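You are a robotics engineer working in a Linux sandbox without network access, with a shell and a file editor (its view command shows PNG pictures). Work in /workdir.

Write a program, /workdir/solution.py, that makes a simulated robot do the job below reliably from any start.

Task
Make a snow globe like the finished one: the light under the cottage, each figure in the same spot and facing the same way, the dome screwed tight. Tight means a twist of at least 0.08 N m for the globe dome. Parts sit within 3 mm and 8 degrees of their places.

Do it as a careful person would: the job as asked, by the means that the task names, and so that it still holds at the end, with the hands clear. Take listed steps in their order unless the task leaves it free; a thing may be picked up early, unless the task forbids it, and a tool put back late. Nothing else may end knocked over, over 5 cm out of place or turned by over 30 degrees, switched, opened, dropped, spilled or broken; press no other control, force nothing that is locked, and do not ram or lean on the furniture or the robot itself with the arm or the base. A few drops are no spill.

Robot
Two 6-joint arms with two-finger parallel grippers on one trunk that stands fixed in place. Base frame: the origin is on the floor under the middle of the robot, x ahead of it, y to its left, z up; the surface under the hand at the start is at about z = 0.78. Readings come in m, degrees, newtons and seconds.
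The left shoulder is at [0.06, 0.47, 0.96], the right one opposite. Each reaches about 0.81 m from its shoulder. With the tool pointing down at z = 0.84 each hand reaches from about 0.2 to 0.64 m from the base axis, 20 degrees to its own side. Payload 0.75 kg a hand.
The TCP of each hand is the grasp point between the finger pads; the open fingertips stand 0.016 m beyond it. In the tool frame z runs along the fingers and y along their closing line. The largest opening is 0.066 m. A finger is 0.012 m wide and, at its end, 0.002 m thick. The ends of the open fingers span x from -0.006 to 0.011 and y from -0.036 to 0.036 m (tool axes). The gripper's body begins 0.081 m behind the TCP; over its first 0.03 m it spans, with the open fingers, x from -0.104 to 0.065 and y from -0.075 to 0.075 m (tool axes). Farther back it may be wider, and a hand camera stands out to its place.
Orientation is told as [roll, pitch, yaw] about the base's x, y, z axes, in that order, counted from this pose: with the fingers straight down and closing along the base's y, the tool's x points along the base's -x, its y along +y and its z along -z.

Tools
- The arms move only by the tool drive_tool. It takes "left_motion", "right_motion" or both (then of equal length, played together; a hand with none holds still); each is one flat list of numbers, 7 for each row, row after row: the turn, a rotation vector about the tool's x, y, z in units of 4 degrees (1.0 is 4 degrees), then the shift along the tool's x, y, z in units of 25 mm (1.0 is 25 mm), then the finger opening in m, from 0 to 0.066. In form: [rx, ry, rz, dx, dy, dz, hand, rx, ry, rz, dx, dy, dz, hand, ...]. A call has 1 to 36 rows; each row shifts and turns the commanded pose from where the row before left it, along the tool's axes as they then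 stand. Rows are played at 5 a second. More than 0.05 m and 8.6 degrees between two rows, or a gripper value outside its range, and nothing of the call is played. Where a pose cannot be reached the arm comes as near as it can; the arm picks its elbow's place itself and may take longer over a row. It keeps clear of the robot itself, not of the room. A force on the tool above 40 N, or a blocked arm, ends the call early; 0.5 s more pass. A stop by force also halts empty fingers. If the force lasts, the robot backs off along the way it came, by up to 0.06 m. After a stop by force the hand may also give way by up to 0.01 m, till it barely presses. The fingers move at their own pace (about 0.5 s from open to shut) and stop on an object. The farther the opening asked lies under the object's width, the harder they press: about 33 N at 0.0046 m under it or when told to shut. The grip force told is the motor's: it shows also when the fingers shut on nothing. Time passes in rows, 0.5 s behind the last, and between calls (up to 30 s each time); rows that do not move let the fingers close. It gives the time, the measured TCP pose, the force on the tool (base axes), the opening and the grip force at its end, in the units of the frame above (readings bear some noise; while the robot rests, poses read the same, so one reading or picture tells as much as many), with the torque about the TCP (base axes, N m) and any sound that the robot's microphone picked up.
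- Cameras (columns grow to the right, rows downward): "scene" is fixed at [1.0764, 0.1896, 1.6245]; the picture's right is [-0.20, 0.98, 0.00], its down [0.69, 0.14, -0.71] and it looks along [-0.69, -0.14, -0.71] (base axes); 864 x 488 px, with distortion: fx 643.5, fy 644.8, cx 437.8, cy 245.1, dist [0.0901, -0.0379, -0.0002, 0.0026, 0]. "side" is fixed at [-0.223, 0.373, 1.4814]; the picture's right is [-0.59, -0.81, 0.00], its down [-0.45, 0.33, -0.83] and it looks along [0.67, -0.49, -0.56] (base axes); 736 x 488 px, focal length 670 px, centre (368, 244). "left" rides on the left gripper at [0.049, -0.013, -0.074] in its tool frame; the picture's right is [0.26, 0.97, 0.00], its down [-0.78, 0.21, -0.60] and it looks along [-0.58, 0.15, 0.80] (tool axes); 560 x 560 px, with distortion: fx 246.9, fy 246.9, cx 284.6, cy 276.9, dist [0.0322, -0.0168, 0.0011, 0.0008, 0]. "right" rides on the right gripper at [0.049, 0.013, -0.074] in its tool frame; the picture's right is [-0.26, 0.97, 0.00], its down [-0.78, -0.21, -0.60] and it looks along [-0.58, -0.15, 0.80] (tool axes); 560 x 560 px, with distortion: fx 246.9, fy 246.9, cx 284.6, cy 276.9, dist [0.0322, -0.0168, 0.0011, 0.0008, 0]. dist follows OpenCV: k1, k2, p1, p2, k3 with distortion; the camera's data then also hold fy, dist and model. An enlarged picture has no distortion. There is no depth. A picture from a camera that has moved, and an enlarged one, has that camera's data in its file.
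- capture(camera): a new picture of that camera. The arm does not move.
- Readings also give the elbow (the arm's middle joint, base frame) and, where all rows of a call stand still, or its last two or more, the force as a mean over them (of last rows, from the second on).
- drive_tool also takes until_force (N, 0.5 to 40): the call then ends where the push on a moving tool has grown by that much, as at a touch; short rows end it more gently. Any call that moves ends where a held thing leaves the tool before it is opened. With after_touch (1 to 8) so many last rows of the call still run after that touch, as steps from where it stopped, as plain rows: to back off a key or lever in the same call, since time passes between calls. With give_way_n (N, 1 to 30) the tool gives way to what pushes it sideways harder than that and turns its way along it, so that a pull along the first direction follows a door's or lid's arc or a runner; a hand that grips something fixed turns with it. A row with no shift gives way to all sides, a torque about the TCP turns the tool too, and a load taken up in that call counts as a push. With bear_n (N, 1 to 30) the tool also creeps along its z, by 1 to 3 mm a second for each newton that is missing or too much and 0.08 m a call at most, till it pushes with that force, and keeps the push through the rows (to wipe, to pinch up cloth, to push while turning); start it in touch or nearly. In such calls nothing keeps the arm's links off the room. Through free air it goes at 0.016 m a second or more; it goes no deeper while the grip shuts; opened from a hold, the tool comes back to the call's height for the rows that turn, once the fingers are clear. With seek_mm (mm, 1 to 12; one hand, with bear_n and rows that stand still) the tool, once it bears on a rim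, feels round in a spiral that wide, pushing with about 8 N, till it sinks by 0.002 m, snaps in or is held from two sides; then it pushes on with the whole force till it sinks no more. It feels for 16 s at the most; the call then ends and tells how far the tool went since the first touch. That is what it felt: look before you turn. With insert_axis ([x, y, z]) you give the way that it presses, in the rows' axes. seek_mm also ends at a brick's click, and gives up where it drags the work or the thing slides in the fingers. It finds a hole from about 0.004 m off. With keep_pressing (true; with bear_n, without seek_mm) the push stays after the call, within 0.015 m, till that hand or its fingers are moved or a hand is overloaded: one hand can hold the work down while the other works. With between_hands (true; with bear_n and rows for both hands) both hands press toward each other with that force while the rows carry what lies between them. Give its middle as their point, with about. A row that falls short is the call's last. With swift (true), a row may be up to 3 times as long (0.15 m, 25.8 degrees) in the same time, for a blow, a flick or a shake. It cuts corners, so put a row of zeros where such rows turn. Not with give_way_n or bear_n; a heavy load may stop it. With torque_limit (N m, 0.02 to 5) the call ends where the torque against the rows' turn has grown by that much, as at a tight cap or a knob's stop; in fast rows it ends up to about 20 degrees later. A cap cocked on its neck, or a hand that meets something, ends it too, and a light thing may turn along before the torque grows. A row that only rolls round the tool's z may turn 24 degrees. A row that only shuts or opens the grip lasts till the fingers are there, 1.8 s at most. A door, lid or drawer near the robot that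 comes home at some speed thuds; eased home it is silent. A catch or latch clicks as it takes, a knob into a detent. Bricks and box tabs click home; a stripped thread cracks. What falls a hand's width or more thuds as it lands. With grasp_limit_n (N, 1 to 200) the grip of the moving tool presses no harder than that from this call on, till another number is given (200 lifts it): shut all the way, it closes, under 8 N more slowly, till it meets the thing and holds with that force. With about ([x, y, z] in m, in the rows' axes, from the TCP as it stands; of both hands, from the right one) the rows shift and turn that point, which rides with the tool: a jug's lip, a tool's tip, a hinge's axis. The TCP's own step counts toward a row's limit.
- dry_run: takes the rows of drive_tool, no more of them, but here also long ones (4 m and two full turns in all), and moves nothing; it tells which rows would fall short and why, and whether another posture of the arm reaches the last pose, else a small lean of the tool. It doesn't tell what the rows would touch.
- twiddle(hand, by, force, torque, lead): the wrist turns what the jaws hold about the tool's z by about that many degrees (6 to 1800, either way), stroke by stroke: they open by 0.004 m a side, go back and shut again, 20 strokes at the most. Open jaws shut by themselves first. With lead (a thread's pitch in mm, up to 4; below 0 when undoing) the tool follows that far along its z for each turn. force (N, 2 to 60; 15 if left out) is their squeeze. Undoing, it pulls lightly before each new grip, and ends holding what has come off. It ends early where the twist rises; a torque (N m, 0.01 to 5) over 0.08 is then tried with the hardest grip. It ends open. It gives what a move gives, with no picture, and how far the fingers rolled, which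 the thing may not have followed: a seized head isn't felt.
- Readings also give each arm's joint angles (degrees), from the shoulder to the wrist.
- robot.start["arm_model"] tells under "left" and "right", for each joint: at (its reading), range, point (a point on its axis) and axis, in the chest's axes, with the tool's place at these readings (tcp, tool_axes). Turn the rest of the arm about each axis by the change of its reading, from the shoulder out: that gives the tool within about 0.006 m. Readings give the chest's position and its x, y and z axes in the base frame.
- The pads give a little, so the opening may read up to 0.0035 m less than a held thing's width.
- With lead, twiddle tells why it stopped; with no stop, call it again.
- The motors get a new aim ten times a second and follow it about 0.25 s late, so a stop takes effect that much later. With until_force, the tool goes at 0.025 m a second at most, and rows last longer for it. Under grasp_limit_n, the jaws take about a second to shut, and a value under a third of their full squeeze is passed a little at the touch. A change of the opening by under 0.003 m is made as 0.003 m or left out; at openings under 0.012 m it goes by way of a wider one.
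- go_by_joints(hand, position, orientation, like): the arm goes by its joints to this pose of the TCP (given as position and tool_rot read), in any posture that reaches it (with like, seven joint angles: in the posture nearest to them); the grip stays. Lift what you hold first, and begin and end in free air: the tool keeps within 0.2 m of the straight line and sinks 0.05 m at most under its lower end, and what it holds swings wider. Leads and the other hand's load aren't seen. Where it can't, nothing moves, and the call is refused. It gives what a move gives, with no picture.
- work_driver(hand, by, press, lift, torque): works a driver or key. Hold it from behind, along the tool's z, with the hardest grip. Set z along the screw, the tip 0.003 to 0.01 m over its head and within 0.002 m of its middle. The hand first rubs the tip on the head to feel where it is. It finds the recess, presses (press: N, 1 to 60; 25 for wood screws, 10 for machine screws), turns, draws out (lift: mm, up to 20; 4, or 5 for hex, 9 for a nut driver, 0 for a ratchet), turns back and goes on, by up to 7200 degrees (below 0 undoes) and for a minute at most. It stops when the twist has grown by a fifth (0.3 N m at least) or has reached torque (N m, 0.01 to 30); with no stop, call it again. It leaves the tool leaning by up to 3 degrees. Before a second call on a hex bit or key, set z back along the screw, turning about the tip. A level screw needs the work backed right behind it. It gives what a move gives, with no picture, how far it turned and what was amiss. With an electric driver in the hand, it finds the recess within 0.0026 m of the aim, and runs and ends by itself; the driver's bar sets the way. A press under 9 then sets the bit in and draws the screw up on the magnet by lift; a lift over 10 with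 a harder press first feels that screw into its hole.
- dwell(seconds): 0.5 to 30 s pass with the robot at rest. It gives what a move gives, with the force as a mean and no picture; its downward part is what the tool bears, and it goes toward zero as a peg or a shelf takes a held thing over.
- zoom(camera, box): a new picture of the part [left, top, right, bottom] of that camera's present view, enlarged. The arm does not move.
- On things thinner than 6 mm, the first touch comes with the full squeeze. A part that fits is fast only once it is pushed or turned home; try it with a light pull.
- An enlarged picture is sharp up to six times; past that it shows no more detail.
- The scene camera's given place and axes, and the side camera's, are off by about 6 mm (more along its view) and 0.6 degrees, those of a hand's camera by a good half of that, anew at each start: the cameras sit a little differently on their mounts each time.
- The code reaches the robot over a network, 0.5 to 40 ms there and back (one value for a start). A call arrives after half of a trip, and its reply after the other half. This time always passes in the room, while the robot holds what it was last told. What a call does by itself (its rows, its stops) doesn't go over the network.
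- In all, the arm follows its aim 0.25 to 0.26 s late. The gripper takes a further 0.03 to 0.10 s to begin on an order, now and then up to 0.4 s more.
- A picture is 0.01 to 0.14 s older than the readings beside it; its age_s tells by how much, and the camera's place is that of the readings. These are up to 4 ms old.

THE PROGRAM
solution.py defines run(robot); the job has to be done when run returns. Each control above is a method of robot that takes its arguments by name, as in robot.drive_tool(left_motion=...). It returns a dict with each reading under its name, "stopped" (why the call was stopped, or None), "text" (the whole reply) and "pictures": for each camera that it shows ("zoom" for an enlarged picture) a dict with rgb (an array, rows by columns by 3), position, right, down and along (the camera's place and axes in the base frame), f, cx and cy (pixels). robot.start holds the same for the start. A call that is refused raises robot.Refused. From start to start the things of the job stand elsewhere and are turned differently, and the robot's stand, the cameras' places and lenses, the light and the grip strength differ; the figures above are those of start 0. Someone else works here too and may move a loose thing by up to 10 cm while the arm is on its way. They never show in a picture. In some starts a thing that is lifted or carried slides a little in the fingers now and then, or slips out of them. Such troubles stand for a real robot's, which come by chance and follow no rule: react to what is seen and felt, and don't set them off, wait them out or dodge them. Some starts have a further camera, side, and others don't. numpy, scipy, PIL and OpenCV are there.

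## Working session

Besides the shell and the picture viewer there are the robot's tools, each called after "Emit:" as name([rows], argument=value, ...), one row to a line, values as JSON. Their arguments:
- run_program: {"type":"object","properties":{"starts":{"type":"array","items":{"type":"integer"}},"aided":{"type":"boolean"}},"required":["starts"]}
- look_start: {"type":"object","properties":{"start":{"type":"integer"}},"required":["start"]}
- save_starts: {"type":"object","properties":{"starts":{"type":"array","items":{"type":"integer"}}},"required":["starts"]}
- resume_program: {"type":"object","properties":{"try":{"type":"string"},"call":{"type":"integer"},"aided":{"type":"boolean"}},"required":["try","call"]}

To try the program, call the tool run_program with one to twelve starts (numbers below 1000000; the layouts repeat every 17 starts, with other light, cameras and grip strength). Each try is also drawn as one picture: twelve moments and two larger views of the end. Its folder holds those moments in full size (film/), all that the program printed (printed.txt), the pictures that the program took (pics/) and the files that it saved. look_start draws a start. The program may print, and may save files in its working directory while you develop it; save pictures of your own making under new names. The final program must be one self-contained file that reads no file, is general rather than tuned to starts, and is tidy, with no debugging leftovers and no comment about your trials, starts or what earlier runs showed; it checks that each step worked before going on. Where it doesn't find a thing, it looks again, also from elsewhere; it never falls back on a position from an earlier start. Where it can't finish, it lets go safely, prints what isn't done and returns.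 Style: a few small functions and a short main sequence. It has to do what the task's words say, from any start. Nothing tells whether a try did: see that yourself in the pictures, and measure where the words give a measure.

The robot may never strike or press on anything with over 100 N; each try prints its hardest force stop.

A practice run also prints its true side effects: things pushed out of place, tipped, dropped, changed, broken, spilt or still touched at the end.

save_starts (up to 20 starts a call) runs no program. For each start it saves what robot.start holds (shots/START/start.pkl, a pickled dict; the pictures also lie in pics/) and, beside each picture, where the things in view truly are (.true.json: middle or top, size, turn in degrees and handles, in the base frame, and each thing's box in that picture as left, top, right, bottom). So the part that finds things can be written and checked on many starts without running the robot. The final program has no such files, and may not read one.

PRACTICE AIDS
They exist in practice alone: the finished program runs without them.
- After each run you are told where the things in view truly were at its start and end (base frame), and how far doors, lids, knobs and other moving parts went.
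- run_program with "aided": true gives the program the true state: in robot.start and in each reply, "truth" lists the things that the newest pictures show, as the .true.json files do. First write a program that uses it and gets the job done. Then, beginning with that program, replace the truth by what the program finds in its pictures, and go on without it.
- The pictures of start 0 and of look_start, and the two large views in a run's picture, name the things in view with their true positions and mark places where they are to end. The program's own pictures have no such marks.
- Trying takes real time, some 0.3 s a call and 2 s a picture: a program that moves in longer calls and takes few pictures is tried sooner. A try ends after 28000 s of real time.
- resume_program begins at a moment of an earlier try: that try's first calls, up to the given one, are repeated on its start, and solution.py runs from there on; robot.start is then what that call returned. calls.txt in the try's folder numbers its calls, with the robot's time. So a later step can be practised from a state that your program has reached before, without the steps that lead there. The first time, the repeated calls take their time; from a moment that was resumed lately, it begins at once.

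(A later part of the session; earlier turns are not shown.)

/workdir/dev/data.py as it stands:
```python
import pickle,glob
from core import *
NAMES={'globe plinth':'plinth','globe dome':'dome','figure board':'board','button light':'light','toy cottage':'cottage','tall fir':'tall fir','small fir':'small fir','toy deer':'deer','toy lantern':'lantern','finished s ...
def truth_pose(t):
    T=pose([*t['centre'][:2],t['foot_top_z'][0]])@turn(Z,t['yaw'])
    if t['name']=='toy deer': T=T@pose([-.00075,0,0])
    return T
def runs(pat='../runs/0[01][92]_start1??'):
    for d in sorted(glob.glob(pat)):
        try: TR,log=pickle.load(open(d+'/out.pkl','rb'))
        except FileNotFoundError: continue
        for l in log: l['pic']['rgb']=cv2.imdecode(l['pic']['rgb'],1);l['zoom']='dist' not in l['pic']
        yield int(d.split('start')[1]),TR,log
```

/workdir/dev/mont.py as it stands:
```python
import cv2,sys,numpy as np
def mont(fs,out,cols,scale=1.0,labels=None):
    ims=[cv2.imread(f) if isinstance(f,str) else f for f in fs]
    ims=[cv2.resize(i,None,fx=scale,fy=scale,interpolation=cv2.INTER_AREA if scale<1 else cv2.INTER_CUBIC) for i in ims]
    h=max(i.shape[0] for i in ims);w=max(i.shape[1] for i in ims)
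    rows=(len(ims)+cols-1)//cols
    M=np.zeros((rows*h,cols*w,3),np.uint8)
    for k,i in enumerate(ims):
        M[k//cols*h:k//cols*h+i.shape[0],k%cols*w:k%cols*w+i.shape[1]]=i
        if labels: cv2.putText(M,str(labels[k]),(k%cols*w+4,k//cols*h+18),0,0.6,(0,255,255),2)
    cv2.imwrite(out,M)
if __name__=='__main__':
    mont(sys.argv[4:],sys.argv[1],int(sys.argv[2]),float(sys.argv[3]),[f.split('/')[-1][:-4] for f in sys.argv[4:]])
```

```bash
cd /workdir; cat src/g_skills.py; cat dev/harness.py; cat dev/pecks.sh dev/last.sh dev/res.sh
```

```text
# ---------------------------------------------------------------- close looks

def sight(bench, arm, name, reach, spread=(5, 5, 2, 0.8, 0.8, 4), nudges=np.zeros((1, 6))):
    """Fit a resting thing in the hand's camera, and bring the arm's reckoning into line with it."""
    shape, grain, T = bench.shapes[name], KINDS[name].grain, bench.things[name]
    view = arm.look(np.vstack([place(U, s.corners) for s, U in [(shape, T), *arm.screens()[1:]]]), reach + 4 * MM)
    others, fits = arm.screens() + bench.screens(name, T, view.eye), []
    for nudge in nudges:
        poses = [spun(name, nudged(T, nudge), a) for a in ((0, -4, 4, -8, 8) if reach > 10 * MM else [0])]
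        found = match(view, shape, poses, grid(reach, min(grain, reach / 4)), grain, others)[1]
        fits.append(refine(view, shape, found, spread, 1.4 * grain, others))
    found, share = max(fits, key=lambda fit: fit[1])
    if share < 0.25:
        del bench.things[name]
        raise Trouble(f"the {name} is not where it was")
    if arm.load:
        check_hold(arm, view, [(fingers(arm.gap), arm.tool), (shape, found)])
    camera, found = inv(arm.tool) @ view.frame, faced(name, view, found)
    if name in ("plinth", "board") and share > 0.45:
        found = arm.calibrate(found)
    slip = (T - found)[:3, 3] * [1, 1, 0]
    if norm(slip) < 15 * MM or not arm.ready:
        arm.shoulder += slip
        found = pose(slip) @ found
    bench.things[name] = found
    view.frame = arm.tool @ camera
    if T[:3, 0] @ found[:3, 0] < 0:
        raise Trouble(f"the {name} faces the other way")
    return view


def likeliest(view, shape, expected, starts, spread, others):
    """The best of the fits from these poses, with a liking for those that lie near the expected one."""
    fits = [refine(view, shape, T, spread, 1.5 * MM, others) for T in starts]
    moved = lambda T: norm(place(T, shape.corners) - place(expected, shape.corners), axis=1).max()
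    return max(fits, key=lambda fit: support(view, shape, fit[0], others) * max(1 - 30 * moved(fit[0]), 0.85))


def check_hold(arm, view, others):
    """Fit the held part anew, in the tool's frame, as it may have slid or turned between the pads."""
    shape, T, pad, spread = SHAPES[arm.load], arm.held, pose(np.array([3, 0, 11]) * MM), (2, 2, 2, 3, 3, 3)
    view, others = copy.copy(view), [(other, inv(arm.tool) @ U) for other, U in others]
    view.frame = inv(arm.tool) @ view.frame
    if arm.load == "deer" and arm.gap < 12 * MM:        # its flat sides lie against the pads
        T, spread = nudged(T, np.r_[0, 0, 0, np.cross(T[:3, 1], Y) / T[1, 1]]), (2, 2, 2, 0.05, 3, 0.05)
    turned = np.array([pad @ turn(Y, a) @ inv(pad) @ T for a in range(-16, 17, 4)])
    slid = [match(view, shape, poses, grid(10 * MM, MM, X, Z), MM, others)[1] for poses in np.split(turned, 3)]
    ray = unit(place(T, shape.middle) - view.eye)
    found, share = likeliest(view, shape, T, [pose(d * MM * ray) @ U for U in (T, *slid) for d in (0, -3, 3)], spread, others)
    if share < 0.15:
        raise Trouble(f"the {arm.load} is not seen between the fingers")
    arm.held = found


def check_seat(bench, arm, name):
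    """See whether a part that was let go sits in its place."""
    expected = lambda: raised(bench.seat(name), THREAD * (name == "dome"))
    bench.things[name] = expected()
    view, seat = sight(bench, arm, "plinth", 6 * MM), expected()
    others = arm.screens() + [(bench.shapes["plinth"], bench.things["plinth"])]
    starts = [raised(seat, height * MM) for height in (0, 2, 4, 8)]
    T, share = likeliest(view, SHAPES[name], seat, starts, (0.5, 0.5, 0.5, 0.7, 0.7, 2), others)
    if share < 0.22:
        del bench.things[name]
        raise Trouble(f"the {name} is not seen in its place")
    bench.things[name] = faced(name, view, T)
    off = inv(seat) @ bench.things[name]
    if max(norm(off[:2, 3]), off[2, 3]) > 2.4 * MM or angle(off[:3, 2], Z) > 5 or (name not in ROUND and angle(off[:3, 0], X) > 6):
        raise Trouble(f"the {name} does not sit in its place")


def prepare(bench, arm):
    """Calibrate an arm's camera and joints over a big, flat thing."""
    name = "board" if "board" in bench.things and (arm.side == "left" or "dome" in bench.done) else "plinth"
    centre = place(bench.things[name], SHAPES[name].middle)
    tools = np.array([tool_pose(centre, heading(centre - arm.shoulder), lean) @ pose([0.01, 0, -distance])
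                      for distance in (0.15, 0.18, 0.22) for lean in range(12, 50, 4)])
    cost = strain(arm, bench.room(), tools, WIDEST, [0]) + 0.1 * np.arange(len(tools))
    travel(arm, bench.room(), tools[cost.argmin()])
    arm.find_fingers()
    arm.doubt = DOUBT.copy()
    slants = box([0], [0], (-0.008, 0.008))[:, None] @ np.eye(3, 6) + grid(0.06, 0.06) @ np.eye(3, 6, 3)
    sight(bench, arm, name, 50 * MM, (15, 15, 15, 5, 5, 5), slants.reshape(-1, 6))
    sight(bench, arm, name, 8 * MM, (5, 5, 5, 2, 2, 4))
    arm.ready = True


# ---------------------------------------------------------------- moving parts

SQUEEZE = 30


def hover(bench, arm, T):
    travel(arm, bench.room(), raised(T, RISE + 20 * MM * (arm.load == "dome")))


def find_window(bench, move):
    """Look at the cottage from one side after another until a long wall shows which way it faces."""
    for yaw in (0, 55, -55, 90, -90):
        tool = spun("cottage", bench.things["cottage"], yaw) @ move.grasp
        if np.isfinite(strain(move.arm, bench.room(), tool[None], WIDEST, [1])[0]):
            hover(bench, move.arm, tool)
            view = sight(bench, move.arm, "cottage", 22 * MM)
            if facing(view, bench.things["cottage"]) is not None:
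                return


def pick(bench, name, move):
    """Take a part with the planned grasp and lift it."""
    arm = move.arm
    target = lambda height: raised(bench.things[name], height) @ move.grasp
    bench.things[name] = move.start
    arm.opening = min(move.width + 30 * MM, WIDEST)
    if name == "cottage":
        find_window(bench, move)
    hover(bench, arm, target(0))
    sight(bench, arm, name, 22 * MM)
    arm.opening = move.width + PLAY
    arm.glide(target(RISE))
    arm.alight(target(15 * MM), 2 * MM, tries=2)
    sight(bench, arm, name, 4 * MM)
    arm.alight(target(0), MM, tries=4, hop=5 * MM)
    arm.grip(0, grasp_limit_n=SQUEEZE)
    T = bench.things.pop(name)
    if not -5 * MM < arm.gap - move.width < 3 * MM:
        raise Trouble(f"the fingers did not close on the {name}")
    arm.load, arm.held = name, inv(arm.tool) @ T
    arm.glide(raised(arm.tool, 14 * MM), pace=0.08)
    arm.glide(raised(arm.tool, RISE - 14 * MM), pace=0.3)


def let_go(arm):
    """Open the fingers a little and lift them clear."""
    arm.relax()
    arm.load = None
    arm.grip(arm.gap + PLAY + MM)
    arm.glide(raised(arm.tool, 20 * MM), pace=0.2)


def set_down(bench, arm, goal):
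    """Stand or lay the held part on the table."""
    target = lambda height: raised(goal, height) @ inv(arm.held)
    hover(bench, arm, target(0))
    arm.alight(target(14 * MM), 2 * MM, tries=2)
    check_hold(arm, arm.look(place(arm.tool @ arm.held, SHAPES[arm.load].corners), 10 * MM), arm.screens()[:1])
    arm.alight(target(6 * MM), 2 * MM, tries=1)
    arm.glide(target(-5 * MM), pace=0.05)
    bench.things[arm.load] = goal
    let_go(arm)
    arm.glide(raised(arm.tool, RISE - 20 * MM))


def peck(bench, arm, target):
    """Bring the held part down on its place, again and again until it goes in."""
    rim, floor = RIMS.get(arm.load, 9.5) * MM, THREAD * (arm.load == "dome")
    off = lambda held=None: (arm.tool @ (arm.held if held is None else held) - bench.seat(arm.load))[:3, 3]
    drift, room, upright = np.zeros(3), bench.room(), arm.held[:3, 2]
    for count in range(14):
        unpushed = arm.held
        if room.clearance(*arm_balls(arm, target(0)[None], arm.gap), 0)[0] < -6 or angle(unpushed[:3, 2], upright) > 20:
            raise Trouble(f"the {arm.load} has turned too far between the fingers")
        aside = turn(Z, 137 * count)[:3, 0] * max(count - 3, 0) ** 0.5 * 0.5 * MM
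        arm.alight(pose(aside - drift) @ target(rim + 3 * MM), 0.8 * MM, tries=3, hop=4 * MM)
        arm.glide(raised(arm.tool, rim - 7 * MM - off()[2]), pace=0.08)
        sight(bench, arm, "plinth", 4 * MM)
        drift[:2] += 0.25 * (off() - aside)[:2].clip(-2 * MM, 2 * MM)
        if norm(off()[:2]) < 1.5 * MM or off()[2] < rim - 2 * MM:
            arm.glide(raised(arm.tool, floor - 5 * MM - off()[2]), pace=0.08)
            sight(bench, arm, "plinth", 4 * MM)
            if max(off()[2], off(unpushed)[2]) < (rim + floor) / 2 and norm(off()[:2]) < 3 * MM + floor:
                return
    raise Trouble(f"the {arm.load} does not go into its place")


def insert(bench, arm, goal):
    """Put the held part into its place on the plinth."""
    name, spin = arm.load, inv(bench.seat(arm.load)) @ goal
    target = lambda height: raised(bench.seat(name), height) @ spin @ inv(arm.held)
    hover(bench, arm, target(0))
    sight(bench, arm, "plinth", 25 * MM)
    for height in (90, 45, RIMS.get(name, 9.5) + 6)[name != "dome":]:
        arm.alight(target(height * MM), 1.5 * MM, tries=2)
        sight(bench, arm, "plinth", 4 * MM)
    peck(bench, arm, target)
    let_go(arm)
    arm.grip(min(arm.opening + 20 * MM, WIDEST) if name in ("cottage", "dome") else arm.opening)
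    check_seat(bench, arm, name)
    bench.take_in(name)
    arm.glide(raised(arm.tool, RISE - 20 * MM))


def recover(bench, arm):
    """After trouble, get the hand clear, with what it holds if that is still there."""
    if arm.load is None or arm.gap < 3 * MM or "left the tool" in (arm.reply["stopped"] or ""):
        arm.load = None
        arm.grip(arm.opening or arm.gap + PLAY)
    arm.glide(raised(arm.tool, np.clip(TABLE + 0.26 - arm.tool[2, 3], 0, RISE)), pace=0.3)


# ---------------------------------------------------------------- screwing the dome

TWIST_STEP, PRESS = 12, 16 * MM      # degrees between two readings of the twist; how far below the dome the hand aims


def stroke(bench):
    """The arm, the grasp on the dome's knob and the range of yaws that give the longest turn."""
    room, foot, options = bench.room("dome"), bench.things["dome"][:3, 3], []
    for arm, lean in itertools.product(bench.arms, (0, 4, 8, 12, 18, 24)):
        grasp = grasp_pose(0, 127, 0, lean, across=0)
        yaws = heading(foot - arm.shoulder) + np.arange(150, -151, -TWIST_STEP)
        tools = np.array([pose(foot) @ turn(Z, yaw) @ grasp for yaw in yaws])
        yaws = yaws[np.isfinite(strain(arm, room, tools, 42 * MM, (0, 0.2)))]
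        yaws = max(np.split(yaws, np.flatnonzero(np.diff(yaws) < -1.5 * TWIST_STEP) + 1), key=len)
        options.append((min(len(yaws), 12) - lean / 2 + len(yaws) / 100, arm, grasp, yaws))
    return max(options, key=first)[1:]


def twist(arm, poses, twists):
    """Turn the dome through the poses, pressing on it so that the plinth stays put.
    Ends early, with True, where the twist has risen well beyond the thread's friction."""
    arm.grip(0, grasp_limit_n=SQUEEZE)
    if abs(arm.gap - 25 * MM) > 4 * MM:
        raise Trouble("the fingers did not close on the dome's knob")
    path = inverse(arm.shoulder, poses)[0]
    path += arm.press(PRESS) - path[0]
    for step in zip(path, path[1:]):
        arm.follow(step)
        twists.append(-arm.tool[:3, 2] @ arm.reply[arm.side + "_torque"] / -arm.tool[2, 2])
        rise = np.array(twists[-4:]) - max(np.median([0.07] * 9 + twists), 0.07)
        if rise[-1] > 0.24 or (len(rise) == 4 and rise.min() > 0.1):
            return True
    return False


def screw(bench):
    """Turn the dome in strokes until two in a row find it tight, and see that it has gone all the way down."""
    arm, grasp, yaws = stroke(bench)
    if len(yaws) < 4:
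        raise Trouble("neither hand can turn the dome")
    if not arm.ready:
        prepare(bench, arm)
    target = lambda yaw, above=0: pose(bench.things["dome"][:3, 3] + above * Z) @ turn(Z, yaw) @ grasp
    twists, tight = [], 0
    try:
        arm.opening = 50 * MM
        travel(arm, bench.room(), target(yaws[0], 30 * MM))
        sight(bench, arm, "dome", 25 * MM)
        while tight < 2 and len(twists) * TWIST_STEP < 900:
            arm.alight(target(yaws[0]), 1.2 * MM, tries=3)
            sight(bench, arm, "dome", 5 * MM)
            arm.alight(target(yaws[0]), 1.2 * MM, tries=2)
            poses = np.array([target(yaw, PITCH * (yaw - yaws[0]) / 360) for yaw in yaws])
            tight = tight + 1 if twist(arm, poses, twists) else 0
            arm.relax()
            arm.grip(50 * MM)
            here = heading((arm.tool @ inv(grasp) @ turn(Z, -yaws.mean()))[:, 0]) + yaws.mean()
            arm.glide(*[target(yaw, 2 * MM) for yaw in yaws[::-1] if yaw > here - TWIST_STEP], pace=1)
            sight(bench, arm, "dome", 12 * MM)
    finally:
        recover(bench, arm)
    if tight < 2 or (bench.things["dome"] - bench.seat("dome"))[2, 3] > 4 * MM:
        raise Trouble("the dome is not screwed down tight")
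    bench.done.append("screwing")
import sys,os,time,pickle,traceback
import core
from core import *
from data import NAMES,truth_pose
from dv import draw
np.set_printoptions(precision=1,suppress=True,linewidth=200,floatmode='fixed')
F=open('log.txt','w');N=[0];S={'b':None,'fits':[]}
def log(*a):
    b=S['b'];t=max(x.reply['time'] for x in b.arms) if b else 0
    print(f'{t:5.0f}',*a,file=F,flush=True)
def snap(tag,view,items,others=()):
    N[0]+=1;cv2.imwrite(f'v{N[0]:03d}_{tag.replace(" ","")}.jpg',draw(view,items,others,crop=False,size=560));return N[0]
def truth(r):
    out={}
    for t in r.get('truth',[]):
        if t['name'] in NAMES:
            out[NAMES[t['name']]]=truth_pose(t);S.setdefault('raw',{})[NAMES[t['name']]]=t
    return out
D=np.array([1e3,1e3,1e3,57.3,57.3,57.3])
def wrap(obj,name):
    def deco(fn):
        old=getattr(obj,name);setattr(obj,name,lambda *a,**k:fn(old,*a,**k))
    return deco
@wrap(core.Bench,'__init__')
def _(old,self,robot): old(self,robot);S['b']=self
@wrap(core,'refine')
def _(old,view,shape,T,*a,**k):
    r=old(view,shape,T,*a,**k);S['fits'].append((view,shape,r[0],r[1]));return r
def told(arm,name):
    th=truth(arm.reply)
    if name in th and 'plinth' in th:
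        t=S['raw'][name];p=place(inv(th['plinth']),np.array(t['centre']))/MM-SEATS[name]-SHAPES[name].middle/MM
        return f"TRUE rel {p} yaw {(t['yaw']-S['raw']['plinth']['yaw']+180)%360-180:.0f} tilt {t['tilt']} pl {S['raw']['plinth']['centre'][:2]} {S['raw']['plinth']['yaw']}"
    return ''
@wrap(core,'sight')
def _(old,bench,arm,name,reach,*a):
    S['then']=(arm.tool[:3,3]-S.get('at',0))/MM;S['fits']=[];s0=arm.shoulder.copy();T0=bench.things[name];H=arm.held;T1=lambda:bench.things.get(name,S['fits'][0][2])
    try: return old(bench,arm,name,reach,*a)
    finally:
      if S['fits']:
        v,sh,T,q=max([f for f in S['fits'] if f[1] is bench.shapes[name]],key=lambda f:f[3]);items=[(sh,T1())];x=''
        if arm.load and len(S['fits'])>1 and 'plinth' in bench.things:
            items.append((SHAPES[arm.load],arm.tool@arm.held));rel=inv(bench.seat(arm.load))@arm.tool@arm.held
            x=f"held {S.get('like',(0,0))[1]:.2f} moved {norm(step_to(H,arm.held)[:3])/MM:.1f},{norm(step_to(H,arm.held)[3:])*57:.1f} rel {rel[:3,3]/MM} tilt {rel[:2,2]*57}"+(f" yaw {heading(rel[:2,0]):.1f}" if arm.load not in ROUND else '')+f" Fz {arm.reply[arm.side+'_ft_force'][2]} miss {S['miss']} then {S['then']}"
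        n=snap(name,v,items)
        log(f' v{n} {name} {q:.2f} shift',(arm.shoulder-s0)[:2]/MM,x or step_to(T0,T1())*D)
@wrap(core,'likeliest')
def _(old,*a): S['like']=old(*a);return S['like']
@wrap(core,'plan')
def _(old,arms,room,name,*a):
    t=time.time();m=old(arms,room,name,*a);l=[np.degrees(np.arctan2(-T[2,0],-T[2,2])) for T in(m.start@m.grasp,m.goal@m.grasp)]
    log('==',name,m.arm.side,'lean',np.round(l),'w',m.width,'from',m.start[:3,3].round(3).tolist(),'to','seat' if m.final else m.goal[:3,3].round(3).tolist(),f'{time.time()-t:.1f}s');return m
@wrap(core,'prepare')
def _(old,bench,arm): old(bench,arm);log(' prepared',arm.side,'cam',arm.camera_shift/MM,'off',arm.offsets,'sh',(arm.shoulder-arm.base)/MM)
@wrap(core.Arm,'find_fingers')
def _(old,arm):
    S['fits']=[];old(arm);f=S['fits'];log(' fingers',*[f'{T[:3,3]/MM} {q:.2f}' for _,_,T,q in f[-3:]],'rival',max([q for _,_,T,q in f if norm(T[:3,3]+arm.camera_shift)>3*MM],default=0).round(2))
@wrap(core.Arm,'grip')
def _(old,arm,opening,**k):
    old(arm,opening,**k)
    if opening==0: log(' gap',round(arm.gap/MM,1),'F',arm.reply[arm.side+'_finger_force'],'miss',S.get('miss'),'trim',arm.trim/MM)
@wrap(core.Arm,'alight')
def _(old,arm,T,*a,**k): old(arm,T,*a,**k);S['miss']=(arm.tool-T)[:3,3]/MM;S['at']=arm.tool[:3,3]-arm.shoulder;S['at']=arm.tool[:3,3]
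@wrap(core.Arm,'note')
def _(old,arm,r):
    old(arm,r)
    if S['b']:
        for l in r.get('text','').split('\n'):
            if 'sound' in l or 'heard' in l or 'reach' in l or l.startswith('stopped'): log(' !!',l[:200])
@wrap(core,'let_go')
def _(old,arm):
    name=arm.load;x=told(arm,name) if name else '';old(arm)
    if name and x: log(' before letting go',x);log(' after',told(arm,name))
@wrap(core,'check_seat')
def _(old,bench,arm,name):
    try: old(bench,arm,name)
    finally:
        v,sh,T,q=S['fits'][-1];T,q=S.get('like',(T,q))
        if sh is SHAPES[name]: o=inv(bench.seat(name))@T;log(f' v{snap("seat"+name,v,[(sh,T)])} SEAT {name} {q:.2f}',o[:3,3]/MM,f'tilt {angle(o[:3,2],Z):.1f} yaw {heading(o[:,0]):.1f}')
@wrap(core,'find')
def _(old,bench,name,view,look):
    S['ex']=[];T=old(bench,name,view,look);best=max([e for e in S['ex'] if e[0] is not view] or S['ex'] or [None],key=lambda e:e and e[1])
    if best: N[0]+=1;cv2.imwrite(f'v{N[0]:03d}_find{name.replace(" ","")}.jpg',draw(best[0],[(bench.shapes[name],best[2])],size=400))
    x=f"{name[:3]} {'MISS' if T is None else ''}{best[1]*100 if best else 0:.0f}"
    if T is not None: x+=f' {T[0,3]:.3f},{T[1,3]:.3f},{(T[2,3]-TABLE)/MM:.0f}'+(f' y{heading(T[:,0]):.0f}' if name not in ROUND else '')+(f' tilt{angle(T[:3,2],Z):.0f}' if T[2,2]<.99 else '')
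    S['found'].append(x);return T
@wrap(core,'examine')
def _(old,bench,name,view,*a): r=old(bench,name,view,*a);S['ex'].append((view,*r));return r
@wrap(core,'survey')
def _(old,bench):
    S['found']=[]
    try: old(bench)
    finally:
        if S['found']: log('SURVEY',f'v{N[0]}',' | '.join(S['found']))
@wrap(core,'twist')
def _(old,arm,poses,tw):
    n=len(tw);r=old(arm,poses,tw);truth(arm.reply);d,p=(S.get('raw',{}).get(n,dict(yaw=0,centre=[0,0,0],tilt=0)) for n in('dome','plinth'))
    log(' twists',*[round(t*100) for t in tw[n:]],r,'Fz',arm.reply[arm.side+'_ft_force'][2],'dome',d['centre'][2],'pl',p['yaw'],p['centre'][:2]);return r
@wrap(core,'screw')
def _(old,bench):
    try: old(bench)
    finally:
        if 'dome' in bench.things: log(' twists height',round((bench.things['dome']-bench.seat('dome'))[2,3]/MM,1))
def final(robot):
    r=robot.capture(camera='scene');th=truth(r)
    if 'plinth' not in th: return
    o=[]
    for n in SEATS:
        if n in th:
            t=S['raw'][n];p=place(inv(th['plinth']),np.array(t['centre']))/MM-SEATS[n]-SHAPES[n].middle/MM;y=(t['yaw']-S['raw']['plinth']['yaw']+180)%360-180
            o.append(n[:3]+(' ok' if norm(p)<2.2 and t['tilt']<4 and (n in ROUND or abs(y)<4) else f" BAD {p} yaw {y:.0f} tilt {t['tilt']}"))
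    log('FINAL',*o,'plinth',S['raw']['plinth']['centre'][:2],S['raw']['plinth']['yaw'])
# ---- dumps and checkpoints
import copy
S['calls']=0;S['holds']=[];S['lags']=[]
class Counting:
    def __init__(s,r): s.r=r;s.start=r.start;s.Refused=r.Refused
    def __getattr__(s,k):
        def f(**a):
            S['calls']+=1;r=getattr(s.r,k)(**a)
            if k=='zoom': S['pic']=r['pictures']['zoom']
            return r
        return f
@wrap(core,'check_hold')
def _(old,arm,view,others):
    d=dict(load=arm.load,png=cv2.imencode('.jpg',S['pic']['rgb'],[1,97])[1],pic={k:v for k,v in S['pic'].items() if k!='rgb'},frame=view.frame.copy(),tool=arm.tool,held=arm.held,gap=arm.gap,
           plinth=others[1][1] if len(others)>1 else None,seated=list(S['b'].done),truth=arm.reply.get('truth'),n=N[0]+1)
    S['holds'].append(d);old(arm,view,others);d['after']=arm.held
@wrap(core.Arm,'follow')
def _(old,arm,path,*a,**k):
    before=arm.read.copy();old(arm,path,*a,**k);S['lags'].append((arm.side,arm.load,arm.aim.copy(),arm.read.copy(),arm.way.copy(),before,arm.reply[arm.side+'_ft_force'],arm.reply[arm.side+'_torque']))
def checkpoint(bench,tag):
    st=dict(things=copy.deepcopy(bench.things),seated=list(bench.done),arms=[{k:copy.deepcopy(v) for k,v in vars(a).items() if k not in('robot','lens')} for a in bench.arms],calls=S['calls'])
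    for a in st['arms']: a['reply']={k:v for k,v in a['reply'].items() if k!='pictures'}
    pickle.dump(st,open(f"cp{S['calls']}.pkl",'wb'));log('CP',S['calls'],tag)
@wrap(core,'survey')
def _(old,bench): checkpoint(bench,'survey');old(bench)
@wrap(core,'screw')
def _(old,bench,*a): checkpoint(bench,'screw');return old(bench,*a)
def resume(robot,folder,call):
    """make the next Bench take over the state at that checkpoint"""
    import dv
    robot.start['pictures']={c:dv.load(sorted(__import__('glob').glob(f'/workdir/runs/*{folder[3:]}/pics/000_{c}.png'))[-1][:-4]) for c in('scene','left','right')}
    robot.start.setdefault('arm_model',pickle.load(open('/workdir/shots/0/start.pkl','rb'))['arm_model'])
    S['calls']=call;f=f'/workdir/runs/{folder}/cp{call}.pkl'
    if not os.path.exists(f): return
    st=pickle.load(open(f,'rb'))
    @wrap(core.Bench,'__init__')
    def _(old,self,robot):
        old(self,robot)
        for n in st['seated']: self.take_in(n)
        self.things=st['things']
        for a,d in zip(self.arms,st['arms']): vars(a).update(d)
def run(robot,main=None):
    import builtins
    core.print=lambda *a:(log('PRINT',*a),builtins.print(*a))
    try: (main or core.run)(Counting(robot))
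    except Exception: log(traceback.format_exc());raise
    finally:
        if S.get('tw'): log(' twists',S['tw'])
        pickle.dump((S['holds'],S['lags']),open('dump.pkl','wb'))
    final(robot);log('END')

def part(folder,call,steps=None,main=None):
    def go(robot):
        resume(robot,folder,call)
        if steps: core.STEPS[:]=core.STEPS[core.STEPS.index(steps[0]):core.STEPS.index(steps[-1])+1]
        run(robot,main)
    return go
#!/bin/bash
# one line per move: pecks, seat check, troubles
cd /workdir; n=$(ls runs | tail -1 | cut -d_ -f1)
for d in runs/${n}_*; do echo; echo "#### $d"; sed 's/  */ /g; s/-0\.0\b/0/g; s/\[ /[/g; s/tall fir/tall/; s/small fir/small/' $d/log.txt | awk '
/ == /{l=$6" "$7; gsub(/\.0/,"",l); printf "\n%s %s %s%s%s: ",$1,$3,substr($4,1,1),l,($0~/to seat/?"":" relay"); next}
/ gap /{ if (match($0,/miss \[[^]]*\]/)) printf "g%s%s ",$3,substr($0,RSTART+5,RLENGTH-5)}
/held/{ if (match($0,/rel \[[^]]*\]/)) {r=substr($0,RSTART+5,RLENGTH-6); split(r,a," "); if (a[3]<11.9) printf "(%s) ",r}}
/SEAT/{printf "SEAT %s ",$5}
/MISS/{printf "\n  %s ",substr($0,1,200)}
/PRINT|twists|FINAL|Error|!!/{printf "\n  %s ",substr($0,1,200)}' | cut -c1-300; done
#!/bin/bash
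# show the logs of the last run batch
cd /workdir; n=$(ls runs | tail -1 | cut -d_ -f1)
for d in runs/${n}_*; do echo "#### $d"; sed 's/  */ /g; s/-0\.0\b/0/g; s/\[ /[/g' $d/log.txt | grep -E "${1:-.}" | cut -c1-${2:-220}; done
#!/bin/bash
# res.sh folder call first [last]
cat > /workdir/solution.py <<F
import sys; sys.path.insert(0,'/workdir/dev')
import harness
run=harness.part('$1',$2,['$3','${4:-screwing}'])
F
```

```bash
cd /workdir; sed 's/  */ /g' runs/045_start216/log.txt | awk '$1>=680 && $1<=900' | cut -c1-260; ls runs/045_start216 | head -5
```

```text
 683 v91 plinth 0.38 shift [-0.1 0.1] held 0.54 moved 0.3,0.1 rel [-2.5 1.7 87.2] tilt [0.5 0.0] Fz 7.0 miss [-1.5 1.4 -2.7] then [0.0 0.0 0.0]
 691 v92 plinth 0.34 shift [0.5 0.3] held 0.51 moved 0.1,0.4 rel [-0.8 0.3 47.5] tilt [-0.1 -0.1] Fz 6.0 miss [-0.6 1.1 2.4] then [0.0 0.0 0.0]
 695 v93 plinth 0.39 shift [ 0.1 -0.1] held 0.50 moved 0.2,0.1 rel [-2.1 0.3 18.3] tilt [0.4 0.0] Fz 6.1 miss [-1.4 0.1 1.2] then [0.0 0.0 0.0]
 707 v94 plinth 0.33 shift [0.1 0.6] held 0.34 moved 6.9,6.1 rel [ 2.9 -2.1 6.6] tilt [4.7 2.7] Fz 12.6 miss [1.1 0.8 1.3] then [ 3.6 0.8 -4.6]
 710 v95 plinth 0.37 shift [-0.4 -0.4] held 0.34 moved 0.8,0.4 rel [ 2.3 -2.3 5.2] tilt [4.8 2.7] Fz 12.9 miss [1.1 0.8 1.3] then [ 3.9 1.5 -6.4]
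 723 v96 plinth 0.43 shift [0.2 0.0] held 0.47 moved 5.7,3.5 rel [-3.3 0.7 12.7] tilt [-2.3 -1.7] Fz 10.0 miss [-0.5 -1.4 -1.0] then [ 0.9 0.1 -4.6]
 734 v97 plinth 0.40 shift [-0.3 0.6] held 0.29 moved 5.7,3.7 rel [-0.5 1.1 12.7] tilt [-3.8 -3.1] Fz 15.7 miss [-0.6 1.2 2.0] then [ 1.3 0.9 -7.6]
 737 v98 plinth 0.41 shift [-0.7 -0.0] held 0.21 moved 3.3,1.0 rel [ 0.5 1.2 13.5] tilt [-4.8 -3.5] Fz 18.1 miss [-0.6 1.2 2.0] then [ 3.1 2.3 -7.4]
 748 v99 plinth 0.34 shift [-5.8 0.6] held 0.30 moved 3.7,1.5 rel [-1.1 0.7 13.6] tilt [-2.6 -2.6] Fz 22.4 miss [ 1.6 -0.5 3.7] then [2.0 1.1 0.1]
 758 v100 plinth 0.38 shift [-4.1 0.9] held 0.43 moved 8.2,7.4 rel [-1.0 -0.5 7.8] tilt [0.6 0.2] Fz 23.8 miss [-0.2 -0.5 1.9] then [1.4 2.0 0.2]
 762 v101 plinth 0.43 shift [0.5 0.1] held 0.20 moved 0.8,0.5 rel [2.8 1.5 7.1] tilt [-1.6 -0.9] Fz 21.6 miss [-0.2 -0.5 1.9] then [-1.7 3.5 -0.0]
 773 v102 plinth 0.46 shift [0.0 0.0] held 0.35 moved 10.3,4.1 rel [2.4 3.4 0.1] tilt [-2.5 -1.6] Fz 3.7 miss [-0.7 -0.9 -6.6] then [ 0.1 -0.4 -0.2]
 777 v103 plinth 0.43 shift [0.0 1.2] held 0.34 moved 1.2,0.5 rel [ 2.2 3.4 -0.1] tilt [-2.4 -1.6] Fz -11.7 miss [-0.7 -0.9 -6.6] then [13.4 -1.4 -0.4]
 782 before letting go TRUE rel [10.3 7.9 19.5] yaw -71 tilt 9 pl [0.471, -0.083] 20.0
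 782 after TRUE rel [ 0.0 -0.0 6.5] yaw -72 tilt 0 pl [0.469, -0.088] 20.0
 784 v104 plinth 0.09 shift [0.0 0.0] [ 0.6 -6.6 -0.7 -0.6 -0.2 -0.0]
 788 PRINT Trying again: the plinth is not where it was
 788 CP 426 survey
 863 SURVEY v110 pli MISS38 | dom 52 0.448,-0.102,1 | pli MISS8 | pli MISS9 | pli MISS33 | pli MISS14
 863 PRINT Trying again: the dome or the plinth is nowhere to be seen
 863 CP 449 survey
cp0.pkl
cp135.pkl
cp177.pkl
cp215.pkl
cp256.pkl
```

```bash
cd /workdir; ls runs/045_start216 | grep -E '^v(09[0-9]|10[0-9]|110)'; python3 dev/mont.py dev/m1.png 4 0.8 $(ls runs/045_start216/v09[1-9]* runs/045_start216/v10[0-6]*); sed 's/  */ /g' runs/045_start216/log.txt | awk '$1>=600 && $1<=683' | cut -c1-260
```

```text
v090_plinth.jpg
v091_plinth.jpg
v092_plinth.jpg
v093_plinth.jpg
v094_plinth.jpg
v095_plinth.jpg
v096_plinth.jpg
v097_plinth.jpg
v098_plinth.jpg
v099_plinth.jpg
v100_plinth.jpg
v101_plinth.jpg
v102_plinth.jpg
v103_plinth.jpg
v104_plinth.jpg
v105_findplinth.jpg
v106_finddome.jpg
v107_findplinth.jpg
v108_findplinth.jpg
v109_findplinth.jpg
v110_findplinth.jpg
 603 gap 24.5 F 33.4 miss [-0.2 -0.5 -1.2] trim [ 2.5 3.3 11.1]
 613 v81 plinth 0.56 shift [ 1.3 -1.4] held 0.81 moved 0.7,0.7 rel [-0.3 -3.3 80.9] tilt [1.6 1.1] Fz -0.8 miss [-0.2 -0.5 -1.2] then [ -56.8 -131.7 107.3]
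 620 v82 plinth 0.57 shift [ 0.2 -0.6] held 0.76 moved 0.3,0.5 rel [ 0.6 1.0 48.7] tilt [-0.6 0.1] Fz 6.3 miss [0.6 1.8 3.7] then [0.0 0.0 0.0]
 623 v83 plinth 0.60 shift [-0.3 -0.2] held 0.74 moved 0.2,0.1 rel [-0.4 0.0 15.7] tilt [0.2 0.3] Fz 4.6 miss [-0.1 0.1 0.8] then [0.0 0.0 0.0]
 629 v84 plinth 0.55 shift [-0.1 -0.0] held 0.71 moved 0.5,0.5 rel [-0.6 -0.6 3.4] tilt [0.7 0.4] Fz 5.9 miss [-0.5 0.5 0.8] then [ 0.7 -0.7 -9.9]
 631 v85 plinth 0.56 shift [0.0 0.2] held 0.67 moved 0.2,0.5 rel [ 0.2 -0.1 -0.0] tilt [0.2 0.4] Fz 11.7 miss [-0.5 0.5 0.8] then [ 1.1 -0.7 -13.3]
 636 before letting go TRUE rel [-0.1 0.8 -0.3] yaw 61 tilt 0 pl [0.46, -0.08] 9.0
 636 after TRUE rel [-0.1 0.8 -0.3] yaw 61 tilt 0 pl [0.46, -0.08] 9.0
 638 v86 plinth 0.60 shift [-0.5 0.1] [ 0.0 0.0 0.1 -0.0 -0.1 0.1]
 638 v87 SEAT tall fir 0.81 [ 0.4 0.2 -0.0] tilt 0.1 yaw -0.1
 641 CP 358 survey
 647 == dome right lean [20.0 20.0] w 0.0262 from [0.352, -0.259, 0.781] to seat 0.2s
 653 v88 dome 0.42 shift [-7.9 -0.7] [ 0.0 0.0 0.3 0.8 -1.1 -7.5]
 661 v89 dome 0.44 shift [0.8 0.1] [ 0.0 0.0 -0.4 0.1 -0.0 0.6]
 666 gap 24.6 F 32.8 miss [ 0.3 -0.2 -0.6] trim [-0.1 0.1 1.5]
 677 v90 plinth 0.39 shift [5.4 2.7] held 0.55 moved 1.0,0.2 rel [ 5.3 1.8 100.8] tilt [1.3 0.7] Fz -12.7 miss [ 0.3 -0.2 -0.6] then [102.0 176.1 124.7]
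 683 v91 plinth 0.38 shift [-0.1 0.1] held 0.54 moved 0.3,0.1 rel [-2.5 1.7 87.2] tilt [0.5 0.0] Fz 7.0 miss [-1.5 1.4 -2.7] then [0.0 0.0 0.0]
```

View /workdir/dev/m1.png

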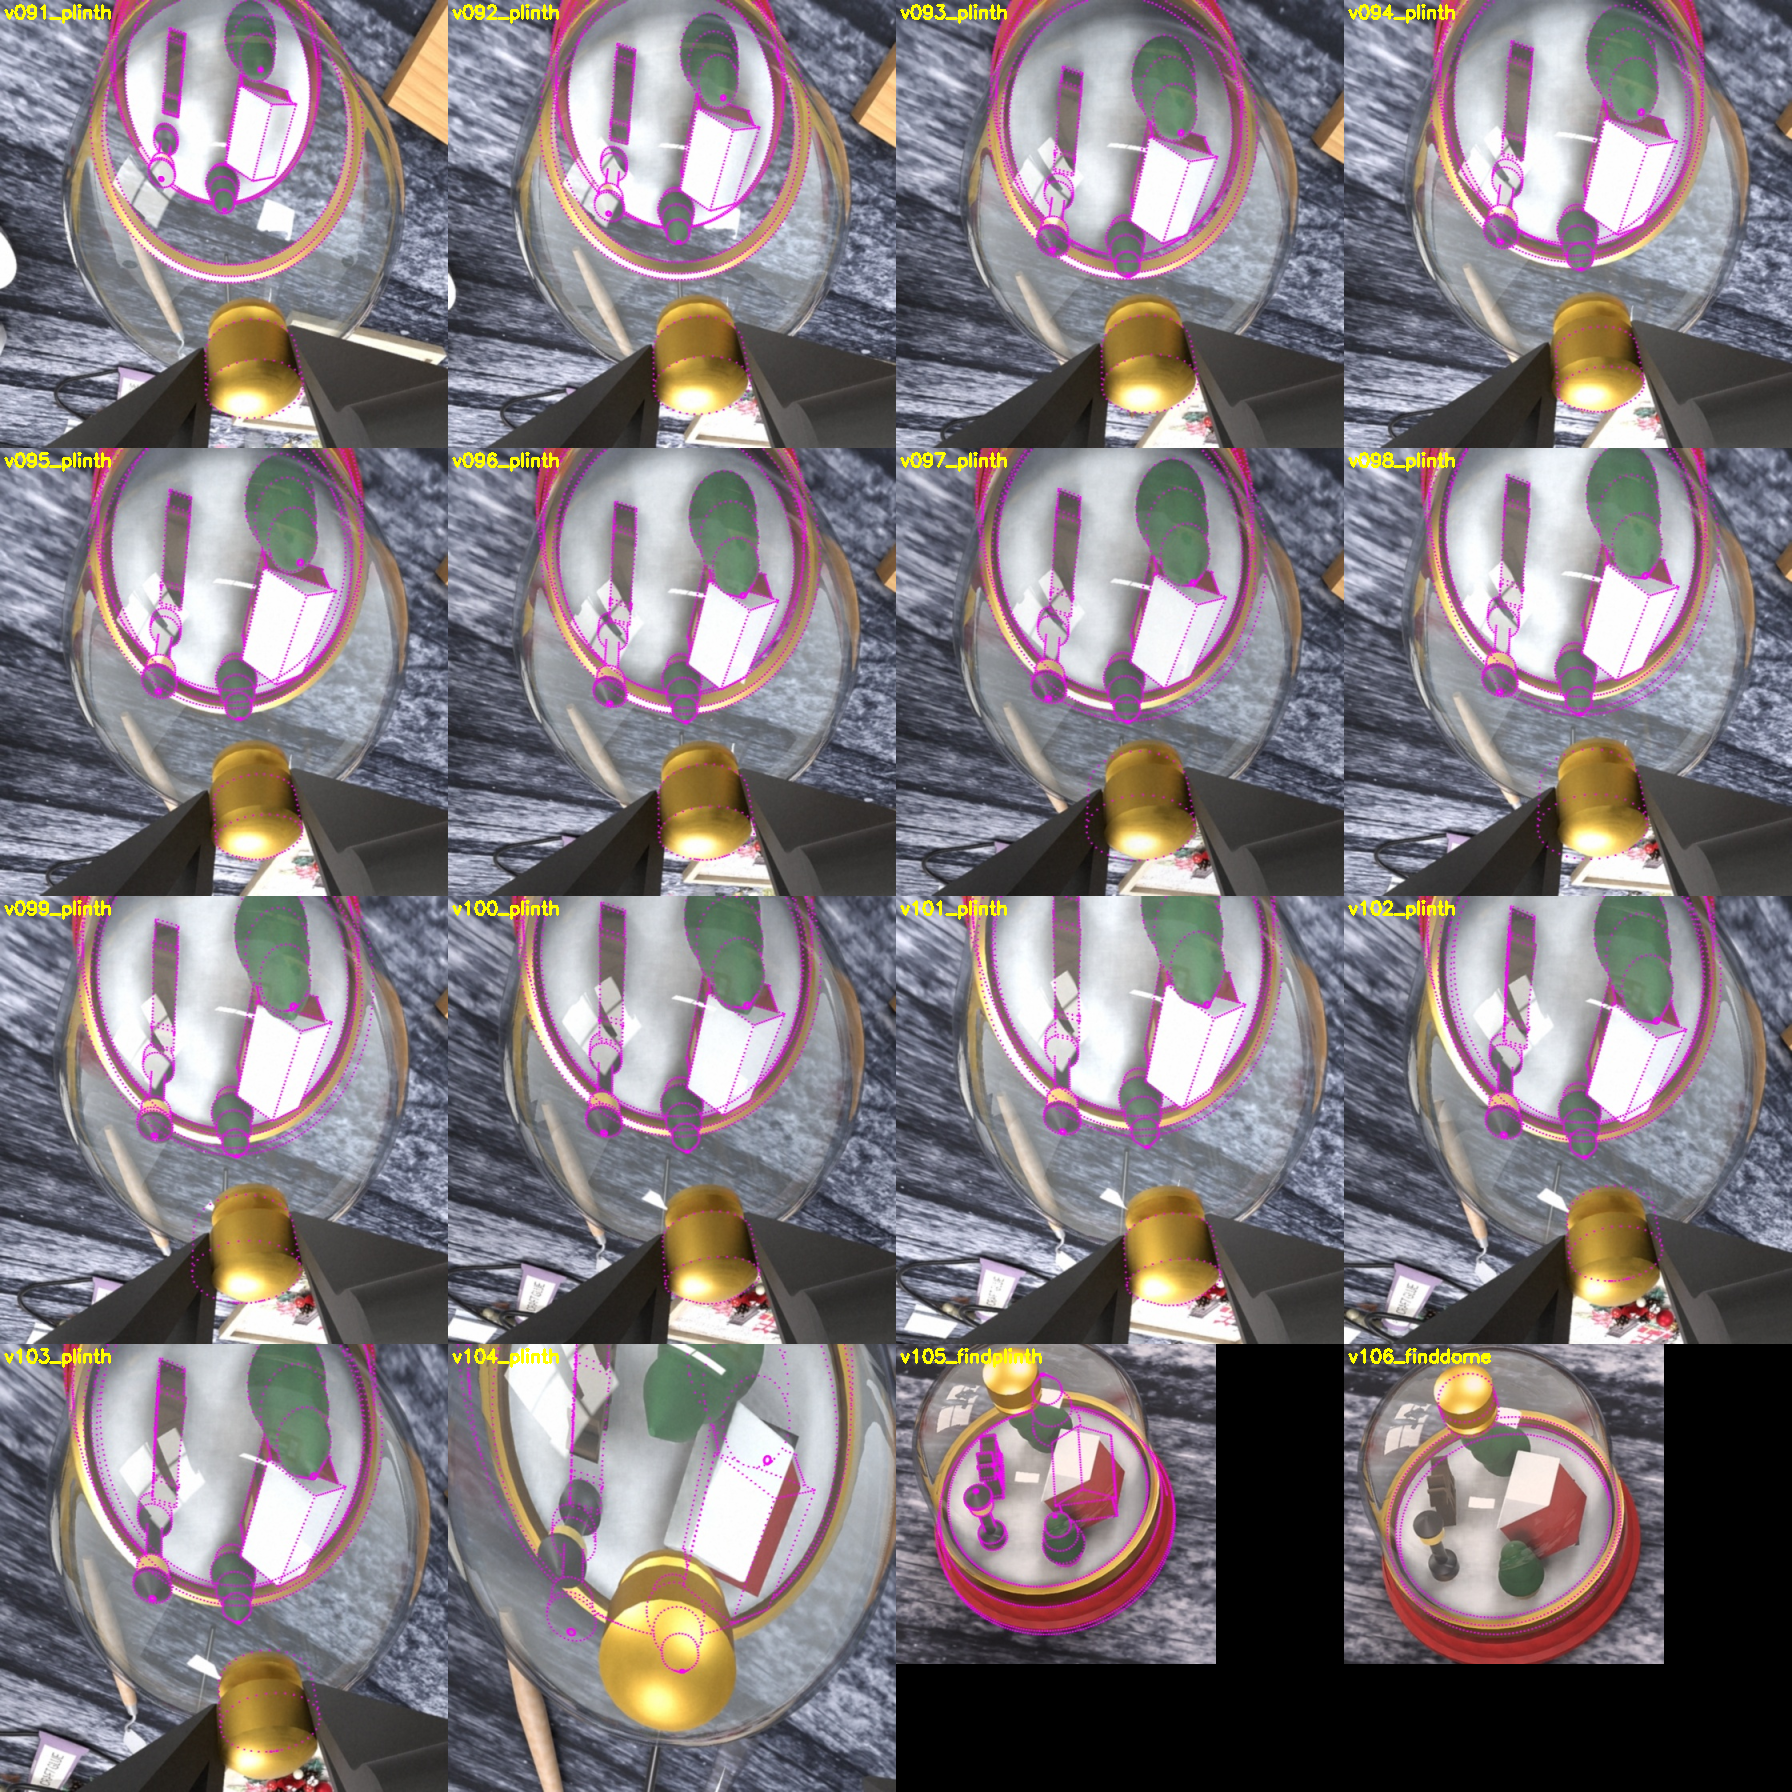

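```bash
cd /workdir/dev; cat t33.py; cat hd.py; python3 t33.py 045_start216 dome 90 104
```

```text
from hd import *
d,name,a,b=sys.argv[1],sys.argv[2],int(sys.argv[3]),int(sys.argv[4])
for h in frames(d,[name]):
    if h['true'] is None or not a<=h['n']<=b or 'after' not in h: continue
    tr={NAMES[t['name']]:t for t in h['truth'] if t['name'] in NAMES}
    T=inv(h['plinth'])@h['tool']@h['after']
    print(h['n'],'true',h['true']-np.r_[SEATS[name]+SHAPES[name].middle/MM,0],*([f"yaw {(tr[name]['yaw']-tr['plinth']['yaw']+180)%360-180:.0f}/{heading(T[:,0]):.1f}"] if name not in ROUND else []),'err',err(h,h['tool']@h['after']))
import pickle,sys,types
from core import *
import core
from data import NAMES,truth_pose
np.set_printoptions(precision=1,suppress=True,linewidth=200,floatmode='fixed')
SH={}
def frames(d,only=None):
    H=pickle.load(open(f'../runs/{d}/dump.pkl','rb'))[0];prev=None
    for h in H:
        fresh=prev is None or prev['load']!=h['load'] or not np.allclose(prev.get('after',0),h['held']);prev=h
        if only and h['load'] not in only: continue
        view=View({**h['pic'],'rgb':cv2.imdecode(h['png'],1)});view.frame=h['frame']
        key=tuple(h['seated'])
        if key not in SH:
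            b=types.SimpleNamespace(shapes=dict(SHAPES),things={},done=[])
            for n in h['seated']: Bench.take_in(b,n)
            SH[key]=b.shapes['plinth']
        h['others']=[(fingers(h['gap']),h['tool'])]+([(SH[key],h['plinth'])] if h['plinth'] is not None else [])
        tr={NAMES[t['name']]:t for t in h['truth'] or [] if t['name'] in NAMES}
        h['true']=None
        if h['plinth'] is not None and h['load'] in tr and 'plinth' in tr:
            h['true']=np.r_[place(inv(truth_pose(tr['plinth'])),np.array(tr[h['load']]['centre']))/MM,tr[h['load']]['tilt']]
        h['view']=view;h['fresh']=fresh
        yield h
def err(h,T):
    T=inv(h['plinth'])@T
    return np.r_[place(T,SHAPES[h['load']].middle)/MM,angle(T[:3,2],Z)]-h['true']Traceback (most recent call last):
  File "/workdir/dev/t33.py", line 3, in <module>
    for h in frames(d,[name]):
             ~~~~~~^^^^^^^^^^
  File "/workdir/dev/hd.py", line 8, in frames
    H=pickle.load(open(f'../runs/{d}/dump.pkl','rb'))[0];prev=None
                  ~~~~^^^^^^^^^^^^^^^^^^^^^^^^^^^^^^
FileNotFoundError: [Errno 2] No such file or directory: '../runs/045_start216/dump.pkl'
```

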